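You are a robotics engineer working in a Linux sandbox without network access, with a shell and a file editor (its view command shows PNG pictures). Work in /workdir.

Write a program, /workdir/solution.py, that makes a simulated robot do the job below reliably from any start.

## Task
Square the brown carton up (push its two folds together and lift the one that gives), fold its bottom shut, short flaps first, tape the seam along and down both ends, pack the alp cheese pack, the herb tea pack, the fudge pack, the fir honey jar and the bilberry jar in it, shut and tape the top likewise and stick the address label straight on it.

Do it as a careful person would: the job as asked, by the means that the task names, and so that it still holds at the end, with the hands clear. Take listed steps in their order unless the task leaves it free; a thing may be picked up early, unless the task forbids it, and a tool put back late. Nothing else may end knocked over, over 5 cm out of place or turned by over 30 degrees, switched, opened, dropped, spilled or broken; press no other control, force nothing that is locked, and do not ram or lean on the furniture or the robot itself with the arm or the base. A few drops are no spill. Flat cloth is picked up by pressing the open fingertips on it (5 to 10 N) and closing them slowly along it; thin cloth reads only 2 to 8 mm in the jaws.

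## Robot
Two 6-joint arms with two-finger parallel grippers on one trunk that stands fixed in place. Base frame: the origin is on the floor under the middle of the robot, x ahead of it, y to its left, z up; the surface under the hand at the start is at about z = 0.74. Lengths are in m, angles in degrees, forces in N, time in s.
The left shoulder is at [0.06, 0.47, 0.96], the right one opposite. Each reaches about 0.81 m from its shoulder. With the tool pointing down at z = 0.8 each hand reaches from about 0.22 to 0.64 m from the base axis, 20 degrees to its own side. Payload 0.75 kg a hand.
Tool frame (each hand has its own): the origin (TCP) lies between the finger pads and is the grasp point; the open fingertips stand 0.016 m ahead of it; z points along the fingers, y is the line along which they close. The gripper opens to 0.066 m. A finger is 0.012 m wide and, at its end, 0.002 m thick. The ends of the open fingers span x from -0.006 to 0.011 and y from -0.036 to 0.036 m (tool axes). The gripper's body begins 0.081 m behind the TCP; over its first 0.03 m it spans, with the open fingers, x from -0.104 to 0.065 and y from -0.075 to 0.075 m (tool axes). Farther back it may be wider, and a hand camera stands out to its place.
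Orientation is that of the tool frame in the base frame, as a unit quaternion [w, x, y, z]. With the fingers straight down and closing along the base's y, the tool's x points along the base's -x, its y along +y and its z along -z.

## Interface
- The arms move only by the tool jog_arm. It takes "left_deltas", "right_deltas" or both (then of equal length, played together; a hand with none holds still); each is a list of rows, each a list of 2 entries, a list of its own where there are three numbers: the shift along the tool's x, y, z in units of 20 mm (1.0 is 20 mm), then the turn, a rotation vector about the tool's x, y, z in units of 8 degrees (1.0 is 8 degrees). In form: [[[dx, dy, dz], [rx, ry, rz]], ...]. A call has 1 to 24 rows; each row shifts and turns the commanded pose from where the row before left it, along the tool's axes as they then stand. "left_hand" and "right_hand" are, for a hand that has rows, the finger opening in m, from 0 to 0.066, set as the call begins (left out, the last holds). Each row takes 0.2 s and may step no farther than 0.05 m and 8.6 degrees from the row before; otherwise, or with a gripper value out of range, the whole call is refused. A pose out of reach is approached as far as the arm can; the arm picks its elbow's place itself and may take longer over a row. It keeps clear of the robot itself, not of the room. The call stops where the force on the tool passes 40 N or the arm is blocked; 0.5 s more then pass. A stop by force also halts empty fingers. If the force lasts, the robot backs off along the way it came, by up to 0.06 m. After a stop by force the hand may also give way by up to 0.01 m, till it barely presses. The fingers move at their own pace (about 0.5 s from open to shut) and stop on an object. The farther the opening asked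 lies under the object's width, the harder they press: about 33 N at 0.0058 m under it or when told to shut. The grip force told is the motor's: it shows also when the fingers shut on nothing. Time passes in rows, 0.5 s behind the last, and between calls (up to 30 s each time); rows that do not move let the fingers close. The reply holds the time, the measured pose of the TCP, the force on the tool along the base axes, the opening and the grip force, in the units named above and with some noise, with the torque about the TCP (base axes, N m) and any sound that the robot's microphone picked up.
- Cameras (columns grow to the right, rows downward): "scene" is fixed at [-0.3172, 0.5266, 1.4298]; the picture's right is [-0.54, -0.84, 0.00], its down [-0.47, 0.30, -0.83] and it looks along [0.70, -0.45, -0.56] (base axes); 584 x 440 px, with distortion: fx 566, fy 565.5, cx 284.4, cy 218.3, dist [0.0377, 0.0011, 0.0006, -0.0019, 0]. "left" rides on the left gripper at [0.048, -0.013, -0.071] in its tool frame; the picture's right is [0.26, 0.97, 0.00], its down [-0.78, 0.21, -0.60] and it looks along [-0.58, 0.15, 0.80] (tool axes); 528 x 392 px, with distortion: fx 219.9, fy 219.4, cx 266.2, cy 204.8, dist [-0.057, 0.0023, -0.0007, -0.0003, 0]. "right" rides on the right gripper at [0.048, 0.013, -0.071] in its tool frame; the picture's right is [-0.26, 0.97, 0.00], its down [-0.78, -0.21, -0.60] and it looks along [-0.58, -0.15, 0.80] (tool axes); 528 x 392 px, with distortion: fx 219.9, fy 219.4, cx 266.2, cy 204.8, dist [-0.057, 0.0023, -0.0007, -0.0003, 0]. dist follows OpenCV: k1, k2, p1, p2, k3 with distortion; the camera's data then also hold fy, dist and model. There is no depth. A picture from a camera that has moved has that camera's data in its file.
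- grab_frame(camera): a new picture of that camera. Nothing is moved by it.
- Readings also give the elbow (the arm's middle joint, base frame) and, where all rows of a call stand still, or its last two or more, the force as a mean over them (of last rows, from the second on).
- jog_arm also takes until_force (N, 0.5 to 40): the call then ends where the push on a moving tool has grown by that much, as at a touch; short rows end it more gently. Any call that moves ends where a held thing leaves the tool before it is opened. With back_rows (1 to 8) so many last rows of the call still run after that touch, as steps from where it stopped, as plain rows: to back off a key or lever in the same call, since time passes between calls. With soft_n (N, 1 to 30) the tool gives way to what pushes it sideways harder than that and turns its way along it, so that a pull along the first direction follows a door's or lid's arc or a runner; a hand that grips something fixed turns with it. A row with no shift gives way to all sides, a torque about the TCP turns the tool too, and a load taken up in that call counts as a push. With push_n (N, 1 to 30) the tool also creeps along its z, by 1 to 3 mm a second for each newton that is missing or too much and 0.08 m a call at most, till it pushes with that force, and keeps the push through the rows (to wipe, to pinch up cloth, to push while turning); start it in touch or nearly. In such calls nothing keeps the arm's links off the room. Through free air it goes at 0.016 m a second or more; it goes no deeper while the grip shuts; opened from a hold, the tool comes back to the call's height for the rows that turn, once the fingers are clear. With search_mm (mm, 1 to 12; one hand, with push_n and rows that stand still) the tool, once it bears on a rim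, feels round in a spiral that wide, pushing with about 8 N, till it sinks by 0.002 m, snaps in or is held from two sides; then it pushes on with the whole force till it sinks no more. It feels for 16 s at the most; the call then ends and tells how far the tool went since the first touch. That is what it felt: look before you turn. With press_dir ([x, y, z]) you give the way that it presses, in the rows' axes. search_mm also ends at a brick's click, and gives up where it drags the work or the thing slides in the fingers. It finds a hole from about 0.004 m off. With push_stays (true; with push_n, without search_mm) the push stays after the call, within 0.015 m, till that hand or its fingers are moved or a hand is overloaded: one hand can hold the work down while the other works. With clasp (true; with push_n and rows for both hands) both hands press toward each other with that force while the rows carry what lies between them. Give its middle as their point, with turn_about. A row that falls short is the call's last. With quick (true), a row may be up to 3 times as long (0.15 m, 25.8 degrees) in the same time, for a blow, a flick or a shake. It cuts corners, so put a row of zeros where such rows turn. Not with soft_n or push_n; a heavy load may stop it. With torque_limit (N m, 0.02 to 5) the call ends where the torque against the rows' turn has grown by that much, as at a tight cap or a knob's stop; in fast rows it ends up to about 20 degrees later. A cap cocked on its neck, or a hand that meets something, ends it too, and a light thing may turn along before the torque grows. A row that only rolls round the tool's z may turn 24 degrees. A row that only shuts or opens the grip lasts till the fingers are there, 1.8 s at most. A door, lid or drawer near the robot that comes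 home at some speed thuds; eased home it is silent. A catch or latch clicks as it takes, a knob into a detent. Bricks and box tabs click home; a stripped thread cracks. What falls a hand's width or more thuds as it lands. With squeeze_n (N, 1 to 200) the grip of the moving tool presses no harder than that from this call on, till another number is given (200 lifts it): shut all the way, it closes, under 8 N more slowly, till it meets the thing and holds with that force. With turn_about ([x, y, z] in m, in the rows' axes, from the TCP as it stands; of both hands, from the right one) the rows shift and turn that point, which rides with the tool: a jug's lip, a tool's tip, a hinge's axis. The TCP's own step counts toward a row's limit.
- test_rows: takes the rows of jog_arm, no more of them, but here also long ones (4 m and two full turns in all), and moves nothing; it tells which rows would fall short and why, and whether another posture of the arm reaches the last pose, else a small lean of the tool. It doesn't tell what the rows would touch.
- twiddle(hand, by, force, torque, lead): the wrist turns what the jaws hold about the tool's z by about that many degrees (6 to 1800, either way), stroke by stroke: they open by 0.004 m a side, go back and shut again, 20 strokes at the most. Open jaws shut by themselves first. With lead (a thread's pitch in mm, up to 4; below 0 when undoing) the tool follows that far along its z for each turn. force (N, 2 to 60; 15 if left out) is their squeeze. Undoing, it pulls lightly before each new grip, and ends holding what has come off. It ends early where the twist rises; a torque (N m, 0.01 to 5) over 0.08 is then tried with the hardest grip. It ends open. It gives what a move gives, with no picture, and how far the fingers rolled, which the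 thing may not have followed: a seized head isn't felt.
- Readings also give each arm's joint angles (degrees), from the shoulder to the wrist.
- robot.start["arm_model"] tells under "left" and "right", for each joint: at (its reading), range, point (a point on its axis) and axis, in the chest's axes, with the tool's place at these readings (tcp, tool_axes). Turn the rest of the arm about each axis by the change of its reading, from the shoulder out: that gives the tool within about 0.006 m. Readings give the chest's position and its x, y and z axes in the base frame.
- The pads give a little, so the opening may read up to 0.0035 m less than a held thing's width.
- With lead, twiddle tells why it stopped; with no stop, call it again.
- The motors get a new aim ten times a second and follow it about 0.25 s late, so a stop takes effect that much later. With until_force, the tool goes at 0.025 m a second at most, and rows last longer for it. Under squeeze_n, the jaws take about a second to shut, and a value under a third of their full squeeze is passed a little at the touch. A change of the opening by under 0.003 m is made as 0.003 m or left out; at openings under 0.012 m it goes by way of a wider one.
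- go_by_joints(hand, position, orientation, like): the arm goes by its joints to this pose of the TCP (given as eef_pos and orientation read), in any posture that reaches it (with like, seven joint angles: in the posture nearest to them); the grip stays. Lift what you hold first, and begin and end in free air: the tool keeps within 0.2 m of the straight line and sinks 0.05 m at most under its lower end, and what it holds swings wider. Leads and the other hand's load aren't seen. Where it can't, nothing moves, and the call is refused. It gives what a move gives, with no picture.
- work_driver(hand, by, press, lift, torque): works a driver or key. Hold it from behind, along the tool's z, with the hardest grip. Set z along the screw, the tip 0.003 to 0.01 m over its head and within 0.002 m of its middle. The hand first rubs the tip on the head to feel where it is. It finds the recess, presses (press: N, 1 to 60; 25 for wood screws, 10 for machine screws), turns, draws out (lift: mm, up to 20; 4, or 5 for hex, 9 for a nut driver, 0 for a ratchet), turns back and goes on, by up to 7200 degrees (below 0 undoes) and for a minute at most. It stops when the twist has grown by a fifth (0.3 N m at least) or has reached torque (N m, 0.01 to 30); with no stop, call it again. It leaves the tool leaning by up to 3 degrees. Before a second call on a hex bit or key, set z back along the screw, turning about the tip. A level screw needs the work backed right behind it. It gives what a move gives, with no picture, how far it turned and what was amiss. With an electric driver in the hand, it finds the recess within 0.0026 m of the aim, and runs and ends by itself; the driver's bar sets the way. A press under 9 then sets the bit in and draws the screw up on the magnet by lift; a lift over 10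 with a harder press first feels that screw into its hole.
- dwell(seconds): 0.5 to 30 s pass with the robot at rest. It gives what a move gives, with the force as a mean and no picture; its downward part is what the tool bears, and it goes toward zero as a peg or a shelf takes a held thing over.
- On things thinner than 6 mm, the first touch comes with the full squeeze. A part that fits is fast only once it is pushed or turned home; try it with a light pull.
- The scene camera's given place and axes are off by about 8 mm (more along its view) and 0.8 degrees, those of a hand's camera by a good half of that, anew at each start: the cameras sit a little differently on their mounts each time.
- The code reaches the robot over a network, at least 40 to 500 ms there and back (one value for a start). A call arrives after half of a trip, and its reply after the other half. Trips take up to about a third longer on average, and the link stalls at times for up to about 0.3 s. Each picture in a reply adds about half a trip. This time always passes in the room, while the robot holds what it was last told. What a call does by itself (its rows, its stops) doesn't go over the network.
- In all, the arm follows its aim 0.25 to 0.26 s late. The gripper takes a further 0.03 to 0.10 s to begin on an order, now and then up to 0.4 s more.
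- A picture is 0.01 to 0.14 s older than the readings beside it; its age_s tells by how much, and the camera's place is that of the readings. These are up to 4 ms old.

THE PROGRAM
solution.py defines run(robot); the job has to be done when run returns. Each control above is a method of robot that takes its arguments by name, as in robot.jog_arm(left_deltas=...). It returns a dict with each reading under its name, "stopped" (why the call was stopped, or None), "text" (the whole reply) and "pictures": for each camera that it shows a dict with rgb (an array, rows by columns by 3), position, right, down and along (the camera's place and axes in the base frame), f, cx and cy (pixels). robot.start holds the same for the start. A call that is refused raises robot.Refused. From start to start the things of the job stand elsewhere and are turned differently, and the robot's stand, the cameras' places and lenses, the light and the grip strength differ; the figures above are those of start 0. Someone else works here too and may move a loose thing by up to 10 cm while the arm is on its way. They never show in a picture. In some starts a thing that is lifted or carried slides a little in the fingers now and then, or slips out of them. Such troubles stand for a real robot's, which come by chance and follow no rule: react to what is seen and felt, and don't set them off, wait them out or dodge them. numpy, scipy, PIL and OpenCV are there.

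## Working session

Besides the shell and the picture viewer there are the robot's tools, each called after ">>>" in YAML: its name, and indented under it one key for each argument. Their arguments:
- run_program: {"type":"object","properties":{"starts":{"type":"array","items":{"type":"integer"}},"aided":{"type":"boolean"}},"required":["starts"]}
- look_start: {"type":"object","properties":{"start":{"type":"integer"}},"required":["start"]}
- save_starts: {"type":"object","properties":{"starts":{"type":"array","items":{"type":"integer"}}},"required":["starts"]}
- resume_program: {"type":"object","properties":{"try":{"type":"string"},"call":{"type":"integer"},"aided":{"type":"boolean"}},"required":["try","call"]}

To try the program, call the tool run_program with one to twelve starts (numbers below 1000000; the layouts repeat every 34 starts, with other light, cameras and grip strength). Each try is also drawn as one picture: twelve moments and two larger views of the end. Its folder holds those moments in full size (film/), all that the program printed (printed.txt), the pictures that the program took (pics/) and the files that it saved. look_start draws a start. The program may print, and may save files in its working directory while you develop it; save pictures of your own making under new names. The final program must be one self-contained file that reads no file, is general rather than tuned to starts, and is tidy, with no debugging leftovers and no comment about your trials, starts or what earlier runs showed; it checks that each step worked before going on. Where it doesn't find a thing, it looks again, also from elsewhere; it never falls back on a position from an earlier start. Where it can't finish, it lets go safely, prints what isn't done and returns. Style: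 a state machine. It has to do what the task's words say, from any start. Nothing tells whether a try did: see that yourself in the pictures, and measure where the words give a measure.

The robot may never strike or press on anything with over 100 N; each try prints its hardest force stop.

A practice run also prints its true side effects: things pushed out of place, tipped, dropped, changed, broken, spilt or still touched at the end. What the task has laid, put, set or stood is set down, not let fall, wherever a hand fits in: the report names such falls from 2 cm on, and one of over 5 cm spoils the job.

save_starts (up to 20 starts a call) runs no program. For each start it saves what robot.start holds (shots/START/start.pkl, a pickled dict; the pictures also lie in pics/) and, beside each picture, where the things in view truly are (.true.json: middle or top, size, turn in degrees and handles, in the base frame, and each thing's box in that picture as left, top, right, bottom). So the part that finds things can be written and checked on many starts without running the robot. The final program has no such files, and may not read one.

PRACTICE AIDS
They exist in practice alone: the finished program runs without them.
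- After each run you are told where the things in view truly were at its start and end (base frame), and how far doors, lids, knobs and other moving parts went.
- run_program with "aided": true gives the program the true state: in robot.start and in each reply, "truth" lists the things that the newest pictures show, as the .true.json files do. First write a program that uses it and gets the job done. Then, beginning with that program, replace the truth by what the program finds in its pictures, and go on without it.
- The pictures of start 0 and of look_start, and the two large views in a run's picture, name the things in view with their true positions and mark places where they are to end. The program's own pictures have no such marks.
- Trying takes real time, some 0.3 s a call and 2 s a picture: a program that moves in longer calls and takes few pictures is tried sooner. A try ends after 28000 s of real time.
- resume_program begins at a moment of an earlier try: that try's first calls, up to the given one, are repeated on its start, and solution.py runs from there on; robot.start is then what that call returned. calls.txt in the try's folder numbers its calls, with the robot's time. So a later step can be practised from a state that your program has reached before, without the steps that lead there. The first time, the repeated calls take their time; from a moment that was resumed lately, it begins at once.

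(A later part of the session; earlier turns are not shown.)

```bash
cd /workdir; cmp solution.py sol_ctx27b.py && echo same; wc -l solution.py src/*.py; cat src/p5_setup.py
```

```text
same
  2950 solution.py
   116 src/dev.py
   123 src/p0_base.py
   382 src/p1_arm.py
   344 src/p2_eye.py
   288 src/p3_things.py
   303 src/p4_cell.py
   524 src/p5_setup.py
   376 src/p6_shut.py
   383 src/p7_pack.py
   150 src/p8_label.py
   106 src/p9_job.py
   241 src/xlib.py
  6286 total


# ---------------------------------------------------------------- setting the carton up

PLATE = 0.18                # how far the robot's base plate reaches over the table
STANDING, SITTING = HINGES[1] + FLAP, 0.058     # the height of the carton's middle, on open flaps and on shut ones
BOTTOM_PLACE, TOP_PLACE = vec(0.355, -0.05, 153), vec(0.365, -0.015, 158)
FOLD_TRIES = (-0.002, 14), (-0.004, 19), (0, 19), (-0.003, 24), (-0.001, 24)      # the right finger's height, and the squeeze
RAISED = 72                 # from this angle on the walls can be bent by pressing on their top corner
ROLLS = (0, 180)
FLAP_GRIPS = list(itertools.product(range(-60, 61, 6), ROLLS))
LEG = 0.054                 # how far the tape runs down either end
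WALL = END + ROLLER_RADIUS  # where the roller runs along an end
GUN_WEIGHT = 5
GUN_GAP = 0.046             # the opening with which the hand goes round the gun's handle
GUN_DROOP = 51              # the gun turns in the jaws by its own weight, till its handle meets the palm
GUN_BALLS = vec((0, 0, 0.014, 0.016), (0, 0, 0.044, 0.016), (-0.03, 0.015, 0.029, 0.033), (-0.065, 0.03, 0.029, 0.033),
                *[(*(ROLL + 0.025 * heading(a))[:2], 0.029, 0.037) for a in (0, 90, 180, 270)],
                (-0.17, 0.035, 0.015, 0.02), (-0.17, 0.06, 0.015, 0.02))


def left_fold(flat, shear):
    """Where the left fold is pushed to as the walls rise, which keeps the right one within reach."""
    return FOLD - np.interp(shear, (54, 64, 84), (0, 0.25, 1)) * np.clip(flat[1, 3] + 0.095, 0, 0.125)


def left_at_fold(flat, shear, fold, along, lean, swing, roll):
    """The shut hand's fingertips push the left fold, and the wall just above it once that is steep."""
    axes = leaning(np.interp(shear, (30, 70), (lean, 42)), 90 + swing) @ spin(Z, roll)
    up = np.interp(shear, (42, 54, 74), (0, 0.007, 0.012))
    return flat @ at_tip(vec(along, fold + 0.002 + 0.4 * up - up * cos(shear), up), axes)


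def right_at_fold(flat, shear, fold, along, swing, late_swing, roll, lean):
    """The open hand's outer finger bears on the right fold, in the notch that opens between its two walls."""
    axes = leaning(np.interp(shear, (5, 15, 20, 75), (lean, 15, 15, 38)), np.interp(shear, (30, 90), (swing, late_swing)) - 90)
    edge = vec(along, fold - 0.24 - 0.17 * cos(shear), 0.004 + 0.17 * sin(shear))
    return flat @ at_tip(edge + OPEN / 2 * axes[:, 1] * np.sign(axes[2, 1]), axes @ spin(Z, roll))


def fold_ways(flat, lean=15, late_swings=(0,)):
    """For either hand: its way while the carton is squared as a function of its options, those, and its opening.

    A late swing gives the right hand more reach, but its fingertip then lies across the fold and holds less surely.
    """
    def way(hand, stages):
        return lambda *option: [hand(flat, *stages[0], *option) @ pose(-0.05 * Z)] + [hand(flat, *stage, *option) for stage in stages]

    stages = [(shear, left_fold(flat, shear)) for shear in (2, 30, 54, 64, 84, 110, 137)]
    return [(way(left_at_fold, [(2, FOLD + 0.008)] + stages[:-2]),
             list(itertools.product((0, -0.025, 0.025), (35, 26, 18), (0, -20, 20), ROLLS)), 0),
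            (way(right_at_fold, [(0, FOLD - 0.008)] + stages),
             list(itertools.product((0, -0.018, 0.018), (0, -15, 15, -28), late_swings, ROLLS, [lean])), OPEN)]


def carrying(frames, slant, roll):
    """The left hand before the carton's flap at +y, then on it as the carton goes through some frames."""
    grip = pose((0, HALF_WIDTH, HINGES[1] + 0.072), spin(Y, slant) @ axes_from(-Z, Y) @ spin(Z, roll))
    return [frames[0] @ grip @ pose(-0.05 * Z)] + [frame @ grip for frame in frames]


def grip_dislike(slant, _):
    """Slanted far, the gripper's body nudges the flap next to the one it takes."""
    return abs(slant) / 100 + 1.2 * (abs(slant) > 50)


def standing_up(start, goal, early=0):
    """The frames through which the lying carton is turned onto its end. Some of its turn about the upright may come early."""
    yaw, turn = azimuth(-start[:3, 2]), azimuth(-goal[:3, 1]) - azimuth(-start[:3, 2])
    stages = [(0, 0, 0, 0), (15, 0.1, 0, 0.01), (28, 0.2, 0.07, 0.02), (40, 0.3, 0.15, 0.03), (53, 0.42, 0.3, 0.04),
              (65, 0.55, 0.45, 0.05), (85, 0.8, 0.8, 0.045), (90, 1, 1, 0.035), (90, 1, 1, 0)]
    return [pose((*(start[:2, 3] + moved * (goal - start)[:2, 3]), TABLE + lift + STANDING * sin(pitch) + SIDE * cos(pitch)),
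                 spin(Z, yaw + turned * turn + (1 - turned) * early * (pitch > 0)) @ spin(Y, pitch) @ LYING)
            for pitch, moved, turned, lift in stages]


def squared(flat):
    """The frame in which the carton comes to lie as it is squared."""
    centre = carry(flat, (left_fold(flat, 90) - 0.12) * Y)
    return lying((*centre[:2], azimuth(flat[:3, 0])), 90)


def outline(low, high, frame):
    """Points round the foot of a cuboid."""
    sides = np.linspace(vec(*low[:2]), vec(*high[:2]), 15)
    points = [(x, y) for x in sides[:, 0] for y in sides[[0, -1], 1]] + [(x, y) for x in sides[[0, -1], 0] for y in sides[:, 1]]
    return carry(frame, np.c_[points, np.full(len(points), 0.005)])


def flat_outline(place):
    return outline((-STANDING, -FOLD), (STANDING, FOLD), on_table(*place))


def room(points, blocks):
    return min(block.distance(points).min() for block in blocks)


def effort(move):
    """The trouble of moving a thing over the table."""
    return 0.5 * move.any() + 8 * np.linalg.norm(move * (1, 1, 0.003))


def crowding(outlines, blocks):
    """For each of some outlines, a cost that grows as it comes close to any of some blocks."""
    return 3 * np.maximum(1 - np.min([block.distance(outlines).min(-1) for block in blocks], 0) / 0.03, 0) ** 2


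def gun_room(gun):
    """The room that the lying tape gun takes up, with that of the hand that takes it."""
    return gun.blocks + [Block.spanning((-0.225, -0.044, 0), (-0.125, 0.113, 0.2), gun.frame)]


def gun_grip(place, roll=180):
    """The hand round the lying tape gun's handle. In a deeper grip the gun would swing aside when it is pressed on."""
    return on_table(*place) @ pose((-0.196, 0.0345, 0.03), spin(Z, roll) @ DOWN)


def gun_in_hand(droop=GUN_DROOP, shift=(0, 0, 0)):
    grip = np.linalg.inv(on_table(0, 0, 0)) @ gun_grip((0, 0, 0))
    return pose(vec(0.002, 0, 0.006) + shift, spin(Y, -droop)) @ np.linalg.inv(grip)


def roller_at(along, up, tilt):
    """The gun's frame in the carton's, with its roller over the seam, up above the top, and its handle tilted ahead."""
    return pose((along, 0, TOP + up), spin(Y, tilt) @ np.column_stack([-Z, -X, Y])) @ pose(-ROLLER)


def wrist_flex(tilt):
    """How far the roller runs beside where the motors tell, as the loaded wrist gives."""
    return np.interp(tilt, (0, 50, 58, 63), (0.001, 0.003, 0.005, 0.011))


def footprints(frames):
    """Points round the foot of the standing carton, for each of some frames."""
    frames = np.array(frames)
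    points = outline((-END, -SIDE), (END, SIDE), np.eye(4)) @ np.swapaxes(frames[:, :3, :3], 1, 2) + frames[:, None, :3, 3]
    return points * (1, 1, 0) + (TABLE + 0.005) * Z


class SetUp(Cell):
    """The steps that turn the flat carton into a box that stands with its bottom up."""

    gun_home = None         # the tape gun where it belongs
    upright = False         # whether the carton has been turned over onto its taped bottom

    def squaring_cost(self, arm, place, blocks):
        way, options, gap = fold_ways(on_table(*place))[self.arms.index(arm)]
        return self.rate(arm, [way(*option) for option in options], blocks, gap=gap)[0].min()

    def squaring_place(self, *movable):
        """The nearest place for the flat carton at which it can be squared, once the movable things are out of the way."""
        raised = vec(*itertools.product((-STANDING, STANDING), (-0.19, 0.23), (0.09,)))
        blocks, staying = self.blocks(carton=False), self.blocks(*movable, carton=False)
        moves = vec(*itertools.product(np.arange(-6, 15, 2) / 100, np.r_[-14:-4:2, -4:5, 6:11:2] / 100, range(-32, 33, 8)))
        best, least, wanted = self.flat, np.inf, min(room(flat_outline(self.flat), blocks) - 0.002, 0.004)
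        goal = self.work_place()

        def standing_cost(place):
            frames = standing_up(squared(on_table(*place - 4 * Z)), goal)
            costs = self.rate(self.left, [carrying(frames, *grip) for grip in FLAP_GRIPS], [], gap=0.04)[0]
            return np.min(3 * costs + [grip_dislike(*grip) for grip in FLAP_GRIPS])

        for move in sorted(moves, key=effort):
            place = self.flat + move
            corners = carry(on_table(*place), raised)
            if effort(move) > least:
                break
            if (corners[:, 0].min() > PLATE + 0.012 and place[0] > self.edge + 0.06 and abs(place[2]) < 32
                    and room(corners, self.fixed) > 0.005
                    and all(room(flat_outline(self.flat + share * move), staying) > wanted for share in (1, 0.5))):
                cost = (effort(move) + 30 * max(wanted - room(flat_outline(place), blocks), 0)
                        + sum(self.squaring_cost(arm, place, staying) for arm in self.arms) + standing_cost(place))
                if cost < least:
                    best, least = place, cost
        return best

    def gun_place(self, hindrance=lambda gun: 0):
        """The nearest place for the tape gun at which it can be taken for taping and is not much in the way, and its cost."""
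        others, (frames, costs) = self.blocks(self.gun), self.work_places()
        outlines, turning = footprints(frames), vec((max(0.37, self.edge + 0.08), -0.01, TABLE + 0.005))
        moves = vec(*itertools.product(np.arange(-8, 9, 2) / 100, np.arange(-8, 9) / 100, range(-40, 41, 8)))
        best, least = self.gun.place, np.inf
        for move in sorted(moves, key=effort):
            if effort(move) > least:
                break
            gun = self.gun.moved(move)
            foot = placed(gun.frame, GUN)[:, 0] * (1, 1, 0) + (TABLE + 0.005) * Z
            if not self.in_reach(gun) or move.any() and (
                    room(np.vstack([foot, carry(gun.frame, [0.015 * X])]), others) < 0.012
                    or foot[:, 0].min() < max(PLATE + 0.01, self.edge - 0.03)):
                continue
            cost = effort(move) + 25 * max(0.16 - room(turning, gun.blocks), 0) + self.cramped(gun)
            if cost < least:
                cost += hindrance(gun) + 2 * np.min(costs + crowding(outlines, gun_room(gun)))
            if cost < least:
                best, least = gun.place, cost
        return best, least

    def hindrance(self, place):
        """What it costs to square the carton at a place beside the tape gun, as a function of the latter."""
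        others = self.blocks(self.gun, carton=False)
        free = self.squaring_cost(self.right, place, others)
        touching = min(room(flat_outline(self.flat), self.gun.blocks), 0) - 0.002

        def cost(gun):
            wanted = 0.01 if self.carton or (gun.place != self.gun.place).any() else touching
            if room(flat_outline(place), gun.blocks) < wanted or np.isinf(free):
                return np.inf
            return self.squaring_cost(self.right, place, gun.blocks + others) - free

        return cost

    def in_reach(self, gun):
        """Whether the wrist turns far enough to take the tape gun as it is held for taping."""
        q, margin = self.right.joints(gun_grip(gun.place))
        return margin > 3 and q[5] < 0

    def cramped(self, gun):
        """A cost that grows as the hand that takes the tape gun comes close to the label feeder."""
        balls = self.right.hand_balls(GUN_GAP, NO_LOAD)
        clear = self.label.block.distance(carry(gun_grip(gun.place), balls[:, :3])) - balls[:, 3]
        return 2 * max(1 - clear.min() / 0.012, 0) ** 2

    def homes(self):
        """The tape gun at places close enough to where it belongs, each with a cost."""
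        others = self.blocks(self.gun, carton=False)
        for move in vec(*itertools.product((0, 0.014), (0, -0.012, -0.024, 0.012), range(-24, 25, 4))):
            gun = self.gun_home.moved(move)
            if room(carry(gun.frame, [0.015 * X, ROLL + 0.055 * Y]) * (1, 1, 0) + TABLE * Z, others) > 0.01 or not move.any():
                yield gun, 0.4 * np.sum((move / (0.024, 0.024, 24)) ** 2) + self.cramped(gun)

    def find_gun(self):
        """Looks at the tape gun. Where somebody else has moved it, its home moves along."""
        last = self.gun.centre
        self.find_thing(self.gun, self.right, 0.26)
        moved = self.gun.centre - last
        if np.linalg.norm(moved) > 0.035 and not self.gun.slipped:
            self.gun_home = self.gun_home.moved(moved)
        self.gun.slipped = False

    def shift_gun(self, place):
        if (place != self.gun.place).any():
            self.take_gun(0)
            self.body.move({self.right: gun_grip(place, 0)}, step=0.008, turn=2.5)
            self.gun.place = place
            self.leave_gun()

    def take_gun(self, roll):
        gun = self.gun
        self.approach({self.right: gun_grip(gun.place, roll)}, {self.right: GUN_GAP}, {self.right: 0.09 * Z},
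                      lambda: self.confirm_thing(gun))
        self.body.grip(self.right, 0, squeeze_n=200)
        if not self.holds_gun():
            raise Trouble("the tape gun's handle is not in the hand")

    def holds_gun(self):
        return 0.013 < self.body.opening(self.right) < 0.027

    def leave_gun(self):
        self.body.grip(self.right, GUN_GAP)
        self.body.move({self.right: shifted(self.right.target, 0.09 * Z)})
        self.find_thing(self.gun, self.right, 0.26)

    def drag_flat(self, place):
        """Presses the open fingertips on the flat carton and draws it to a place. If it has sprung open, they first press it flat."""
        body, flat, starts, ends = self.body, on_table(*self.flat), {}, {}
        arc = [flat[:3, :3] @ (0, 1 - cos(shear), sin(shear)) * 0.17
               for shear in np.linspace(self.carton.shear if self.carton else 0, 0, 5 if self.carton else 1)]
        for arm in self.arms:
            def way(along, across, roll):
                hand = at_tip(vec(along, -across * arm.mirror, 0.017), spin(Z, roll) @ DOWN)
                return [shifted(flat @ hand, arc[0]), flat @ hand, on_table(*place + 0.12 * (place - self.flat)) @ hand]

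            options = itertools.product((0.02, -0.03, -0.09), (0.11, 0.15), (0, -60 * arm.mirror))
            _, starts[arm], ends[arm] = way(*self.choose(arm, way, options, self.blocks(carton=False),
                                                         lambda along, *_: 3 * abs(along), gap=0.04))
< truncated lines 293-297 >
...self.arms, -Z), 0.02)
        body.stay(*self.arms, push=dict.fromkeys(self.arms, -10 * Z))
        body.move({arm: shifted(ends[arm], gone[arm]) for arm in self.arms}, step=0.006, turn=1.5)
        body.move({arm: [shifted(arm.where, shift) for shift in arc[-2::-1] + [arc[0] + 0.05 * Z]] for arm in self.arms},
                  push=dict.fromkeys(self.arms, 0 * Z))
        if self.carton:
            self.carton.frame = on_table(*place) @ np.linalg.inv(flat) @ self.carton.frame
        self.flat = place

    def make_room(self):
        """Shifts the tape gun and the flat carton where they would be in the way of squaring."""
        self.gun_home = self.gun_home or self.gun.moved(np.zeros(3))
        self.find_gun()
        self.find_lying()
        if self.carton and self.carton.shear > RAISED:
            return "true_up"
        for thing in self.goods:
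            if np.all(np.abs(within(on_table(*self.flat), thing.frame[:3, 3])[:2]) < (STANDING + 0.015, FOLD + 0.015)):
                with suppress(Trouble):
                    self.find_thing(thing, self.left)       # the carton must have pushed it aside
        for movable in [self.gun], []:
            place = self.squaring_place(*movable)
            aside, cost = self.gun_place(self.hindrance(place))
            say('room', place - self.flat, aside - self.gun.place, round(cost, 2))
            if np.isfinite(cost):
                break
        self.shift_gun(aside)
        for _ in range(2):
            if np.any(np.abs(place - self.flat) > (0.009, 0.009, 4)):
                self.drag_flat(place)
                self.find_lying()

    def square(self):
        """Pushes the folds together and lifts the right one till the walls stand, then sets their creases.

        A carton that has sprung half open is first pressed down with the right hand's inner finger,
        which brings its fold level with the outer one.
        """
        body, left, right = self.body, self.left, self.right
        sprung = self.carton.shear if self.carton else 0
        flat, blocks, options, opened = on_table(*self.flat), self.blocks(carton=False), {}, 5 if sprung else 2
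        for arm, (way, choices, gap) in zip(self.arms, fold_ways(flat, 4 if sprung else 15, (0, -20)[:1 + (self.attempt > 1)])):
            liked = vec(options.get(left, choices[0])[0], choices[0][1] - 9 * (self.attempt % 2), choices[0][2])
            options[arm] = self.choose(arm, way, choices, blocks,
                                       lambda *option: np.abs(option[:3] - liked) @ (12, 0.01, 0.005), gap=gap)
        inward = {arm: arm.mirror * flat[:3, 1] for arm in self.arms}
        errors = {arm: 0 * Z for arm in self.arms}
        say(options.values())

        def hands(shear, out=0.0, up=(0, 0)):
            return {arm: shifted(way(flat, shear, left_fold(flat, shear), *options[arm]), errors[arm] - out * inward[arm] + lift * Z)
                    for arm, way, lift in zip(self.arms, (left_at_fold, right_at_fold), up)}

        def squeeze(force, shear=0):
            return {left: (force + 2 * (shear > 54)) * inward[left] - 2 * Z,
                    right: force * (cos(0.41 * shear) * inward[right] - sin(0.41 * shear) * Z)}

        def edge_in(out, up, force):
            """The left fingertips slide over the table, and are raised a little where they stick on it."""
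            for _ in range(3):
                body.move(hands(opened, out, (0, up)), step=0.003, rest=2, push=squeeze(force, opened))
                if body.force(left)[2] < 13:
                    break
                say('stuck', body.force(left))
                errors[left] += 0.002 * Z
                body.move(hands(opened, out + 0.005, (0, up)), step=0.004, rest=0)

        def touch(higher):
            for out, up in (0.014, 0.005), (0.01, 0.003), (0.006, 0.001):
                edge_in(out, higher + up, 0)
                body.settle(right)
            say('right high', (right.where - right.target)[2, 3])
            if (right.where - right.target)[2, 3] > 0.003:
                body.trim(right)
            edge_in(0.003, higher, 0.5)
            edge_in(0, higher, 1)
            body.stay(left, right, rows=3, rest=2, push=squeeze(7, opened))
            ahead = {arm: (arm.where - arm.target)[:3, 3] @ inward[arm] for arm in self.arms}
            say('ahead', *ahead.values(), right.tip)
            if sum(ahead.values()) > 0.01:
                raise Trouble("a finger missed its fold")
            for arm in self.arms:
                errors[arm] += np.clip(ahead[arm], -0.008, 0.008) * inward[arm]

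        def gives(higher, hardest):
            touch(higher)
            body.move(hands(opened, 0, (0, higher + 0.01)), step=0.004, push=squeeze(9))
            body.stay(left, right, rows=2, rest=2, push=squeeze(hardest))
            for shear, force in (15, hardest - 2), (30, 8):
                body.move(hands(shear), step=0.012, rest=2, push=squeeze(force, shear))
            lag = sum((arm.target - arm.where)[:3, 3] @ inward[arm] for arm in self.arms)
            say('lag', round(lag, 4), wall())
            if lag < -0.014:
                raise Trouble("a finger slipped off its fold")
            if lag > 0.007:
                body.move(hands(opened), step=0.012, push=squeeze(5))
                body.move(hands(opened, 0.008), rows=3, push=squeeze(0))
            return lag <= 0.007

        def stands_alone(press):
            """Whether the right finger, pressing the carton on the table, keeps it open as the left hand gives way."""
            for out, down, more in (0, 0, 0), (0.018, 0.008, 3):
                body.move({left: shifted(hands(84)[left], -out * inward[left] - down * Z), right: right.target}, step=0.006,
                          rows=3, rest=2, push={left: 0 * Z, right: inward[right] - (press + more) * Z})
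                say('press', press + more, body.force(right))
                if body.force(right)[2] < 8.5:
                    return False
            return True

        starts = hands(opened, 0.008, (0.003, -0.007))
        if sprung:
            flattening = [right_at_fold(flat, shear, FOLD - 0.016, *options[right]) for shear in np.linspace(sprung, opened, 6)]
            starts[right] = flattening[0]
        self.approach(starts, {left: 0, right: OPEN}, {arm: -0.07 * starts[arm][:3, 2] for arm in self.arms},
                      self.confirm_carton, 0.012)
        if sprung:
            body.move({right: flattening}, step=0.012)
        for arm, gone in body.feel({left: -Z} if sprung else {left: -Z, right: -Z}, 0.016).items():
            errors[arm] += gone + 0.003 * Z
        say('table', *errors.values())
        if max(errors[left][2], errors[right][2]) > 0.0055:
            raise Trouble("a finger came down on the carton")
        if not any(gives(*way) for way in FOLD_TRIES[self.attempt:self.attempt + 2]):
            raise Trouble("the folds do not give")
        for shear, force in (42, 6), (54, 4), (64, 4), (74, 3), (84, 3):
            body.move(hands(shear), step=0.012, rest=0, push=squeeze(force, shear))
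        if not any(stands_alone(press) for press in (6, 9, 12, 15, 18)):
            body.move({arm: [hands(shear)[arm] for shear in (74, 64, 54, 42, 30)] for arm in self.arms}, step=0.012, push=squeeze(2))
            raise Trouble("the carton does not stay under the finger")
        body.move({left: [shifted(left.target, up * Z - out * inward[left]) for out, up in ((0.004, 0.004), (0.012, 0.058))]}, step=0.01)
        self.carton = Carton(squared(flat))
        self.travel({left: RESTING})
        if body.force(right)[2] < 5:
            raise Trouble("the carton has slipped from under the finger")
        self.bend_walls(lambda shear: hands(shear)[right], 84, 137, 24)

    def bend_walls(self, hand, start, extreme, hold):
        """Leads the top corner on past square and keeps it there for some rows, while the creases take a set."""
        self.body.move({self.right: [hand(shear) for shear in np.linspace(start, extreme, 5)[1:]]}, step=0.012,
                       rest=hold, push={self.right: max(self.right.push[2], -8) * Z})
        back = [shifted(hand(90 + share * (extreme - 90)), up * Z)
                for share, up in ((0.68, 0.001), (0.35, 0.003), (0.05, 0.012), (-0.15, 0.04))]
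        self.body.move({self.right: back}, step=0.015, push={self.right: 0 * Z})

    def true_up(self):
        """Bends the walls again, one way or the other, till they stand square by themselves."""
        right = self.right
        for hold in 40, 80, 0:
            self.find_lying()
            opened, flat = self.carton.shear if self.carton else 0, on_table(*self.flat)
            if opened <= RAISED:
                raise Trouble("the walls have sunk back", then="make_room")
            if abs(opened - 92) < (3.5 if hold and not self.attempt else 6 + self.attempt):
                return
            if not hold:
                raise Trouble("the walls do not stay square")
            extreme = 137 if opened < 90 else 50

            def hand(shear, *option):
                return right_at_fold(flat, shear, FOLD + 0.008, *option) @ pose(-0.003 * Z)

            option = self.choose(right, lambda *option: [hand(shear, *option) for shear in np.linspace(opened, extreme, 4)],
                                 fold_ways(flat, late_swings=(0, -20))[1][1], self.blocks(carton=False),
                                 lambda along, _, late_swing, *__: 20 * abs(along) - late_swing / 50, gap=OPEN)
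            self.travel({self.left: RESTING})
            self.approach({right: shifted(hand(opened, *option), 0.005 * Z)}, {right: OPEN}, {right: 0.04 * Z}, self.confirm_carton)
            self.body.move({right: hand(opened, *option)}, rows=4, push={right: -6 * Z})
            self.bend_walls(lambda shear: hand(shear, *option), opened, extreme, hold)
            self.carton.shear = 90

    def taping_costs(self, frames):
        """How hard it is for the right arm to tape a carton in each of some frames."""
        stages = [(-WALL - 0.04, -0.02, 0), (-WALL, -LEG, -3), (0, 0.012, 15), (0.152, 0.012, 58), (WALL, -0.012, 63),
                  (WALL, -LEG, 63), (WALL + 0.04, -0.01, 40), (WALL + 0.02, 0.05, 25)]
        guns = np.array(frames)[:, None] @ np.array([shifted(roller_at(*stage), -2 * wrist_flex(stage[2]) * Y) for stage in stages])
        grips = [gun_in_hand(GUN_DROOP + more) for more in (-4, 4)] if self.held is None else [self.held]
        hands = guns[:, int(self.held is not None):, None] @ np.linalg.inv(grips)
        margins = self.right.joints(hands.reshape(-1, 4, 4))[1].reshape(len(guns), -1).min(1)
        balls = GUN_BALLS[:, :3] @ np.swapaxes(guns[..., :3, :3], -1, -2) + guns[..., None, :3, 3]
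        clear = np.min([(block.distance(balls) - GUN_BALLS[:, 3]).min((1, 2))
                        for block in self.blocks(self.gun, carton=False) + ROBOT_BLOCKS], 0)
        return np.maximum(1 - margins / 10, 0) ** 2 + np.maximum(1 - clear / 0.015, 0) ** 2

    def standing_costs(self, frames):
        """How bad some frames are for the carton to stand in, the tape gun's place apart."""
        return (crowding(footprints(frames), self.blocks(self.gun, carton=False))
                + np.maximum((self.edge + 0.09 - np.array(frames)[:, 0, 3]) / 0.025, 0) ** 2)

    def work_places(self):
        """Frames in which the carton stands near the middle and is easy to tape, and how much worse each is than the best."""
        wanted, height = (TOP_PLACE, SITTING) if self.upright else (BOTTOM_PLACE, STANDING)
        places = vec(*itertools.product(np.arange(33, 44) / 100, np.arange(-10, 9) / 100, (140, 145, 150, 155, 158, 161)))
        frames = pose(np.c_[places[:, :2], np.full(len(places), TABLE + height)], spin(Z, places[:, 2]))
        costs = self.taping_costs(frames) + self.standing_costs(frames) + np.linalg.norm((places - wanted) * (6, 4, 0.015), axis=1)
        costs -= costs.min()
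        return frames[costs < 3], costs[costs < 3]

    def work_place(self):
        """The frame in which the carton is to be worked on. It leaves room to take the tape gun and to put it back."""
        frames, costs = self.work_places()
        outlines = footprints(frames)
        if self.upright:
            costs += np.min([cost + crowding(outlines, gun_room(gun)) for gun, cost in self.homes()], 0).clip(0, 1.5)
        return frames[np.argmin(costs + crowding(outlines, gun_room(self.gun)))]

    def carry_carton(self, *courses):
        """Takes the carton by its flap at +y, leads it through the frames of the first course that is easy, and sets it down."""
        body, left = self.body, self.left
        self.travel({self.right: RESTING})
        course, *grip = self.choose(left, lambda course, *grip: carrying(courses[course], *grip),
                                    [(course, *grip) for course in range(len(courses)) for grip in FLAP_GRIPS],
                                    self.blocks(carton=False), lambda course, *grip: 0.6 * course + grip_dislike(*grip),
                                    gap=0.04, other=self.right.balls(RESTING))
        frames, poses = courses[course], carrying(courses[course], *grip)
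        say('carry', course, grip)
        self.approach({left: poses[1]}, {left: 0.04}, {left: (poses[0] - poses[1])[:3, 3]}, self.confirm_carton)
        body.grip(left, 0, squeeze_n=200)
        if not 0.0005 < body.opening(left) < 0.006:
            raise Trouble("the flap is not in the hand")
        try:
            body.move({left: poses[2:4]}, step=0.015, turn=4, rest=0, push={left: 1.5 * Z})
            body.move({left: poses[4:-1]}, step=0.015, turn=4, rest=3)
        finally:
            self.carton.frame = frames[np.argmin(np.linalg.norm(np.array(poses[1:])[:, :3, 3] - left.where[:3, 3], axis=1))]
        body.move({left: shifted(poses[-1], 0.003 * Z)}, step=0.006, rest=2, push={left: 0 * Z})
        body.grip(left, 0.03)
        body.move({left: shifted(left.target @ pose(-0.06 * Z), 0.02 * Z)}, step=0.015)

    def stand_up(self):
        """Takes the lying carton by its uppermost bottom flap and stands it on its other end."""
        goal = self.work_place()
        self.carry_carton(*(standing_up(self.carton.frame, goal, early) for early in (0, 10, 20)))
        self.carton = Carton(goal, self.carton.shear)
        self.inspect(0.025)

    def find_fallen(self):
        """After a mishap, finds out how the carton has come to rest, and names the state to go on with."""
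        centre, seam = self.carton.frame[:2, 3], 130 + wrap(azimuth(self.carton.frame[:3, 0]) - 130, 180)
        guesses = [("true_up", Carton(lying((*centre, self.flat[2] + turn), 90))) for turn in (0, 60)]
        guesses += [("fold_short_flaps", Carton(on_table(*centre, yaw) @ pose(STANDING * Z))) for yaw in (seam, 140)]
        state, self.carton = self.likeliest(guesses)
        if state == "true_up":
            self.flat = flat_of(self.carton)
        return state
```

```bash
cd /workdir; cat tmp/ends.py; ls runs | grep '^113' 
```

```text
"""the last low views of both carton ends, and the last label view, of final-build runs"""
import sys,cv2,numpy as np,glob,json,os
ims=[]
for run in sys.argv[1:]:
    fs=sorted(glob.glob(f'/workdir/runs/{run}/pics/*.json'),key=lambda f:int(os.path.basename(f).split('_')[0]))
    L=[]
    for i,f in enumerate(fs):
        d=json.load(open(f))
        if 'scene' in f or 'along' not in d: continue
        L.append((f,np.array(d['position']),np.array(d['along'])))
    pairs=[(a[0],b[0]) for a,b in zip(L,L[1:]) if 'left' in a[0] and 'right' in b[0] and max(a[1][2],b[1][2])<1.0 and min(a[2][2],b[2][2])>-0.85]
    print(run,[os.path.basename(p[0]) for p in pairs])
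    for f in pairs[-1]+(L[-1][0],):
        im=cv2.imread(f[:-5]+'.png')[10:290,104:424]; im=cv2.resize(im,(240,210),interpolation=cv2.INTER_AREA); cv2.putText(im,run.split('start')[1]+' '+os.path.basename(f)[:5],(4,16),0,0.5,(0,255,255),2); ims.append(im)
cols=6; ims+=[ims[0]*0]*(-len(ims)%cols)
cv2.imwrite('/workdir/tmp/m.png',np.vstack([np.hstack(ims[i:i+cols]) for i in range(0,len(ims),cols)]))
113_start224
113_start225
113_start226
113_start227
113_start228
113_start229
113_start230
113_start231
113_start232
113_start233
113_start234
113_start254
```

```bash
cd /workdir; python3 tmp/ends.py 113_start{254,224,225,226,228,229,230,231,232,233,234} | tail -3
```

```text
113_start232 ['014_left.json', '030_left.json', '043_left.json', '075_left.json', '096_left.json', '315_left.json', '580_left.json', '680_left.json', '691_left.json']
113_start233 ['015_left.json', '031_left.json', '044_left.json', '073_left.json', '091_left.json', '328_left.json', '571_left.json', '688_left.json', '697_left.json']
113_start234 ['012_left.json', '028_left.json', '041_left.json', '089_left.json', '108_left.json', '316_left.json', '561_left.json', '668_left.json', '678_left.json']
```

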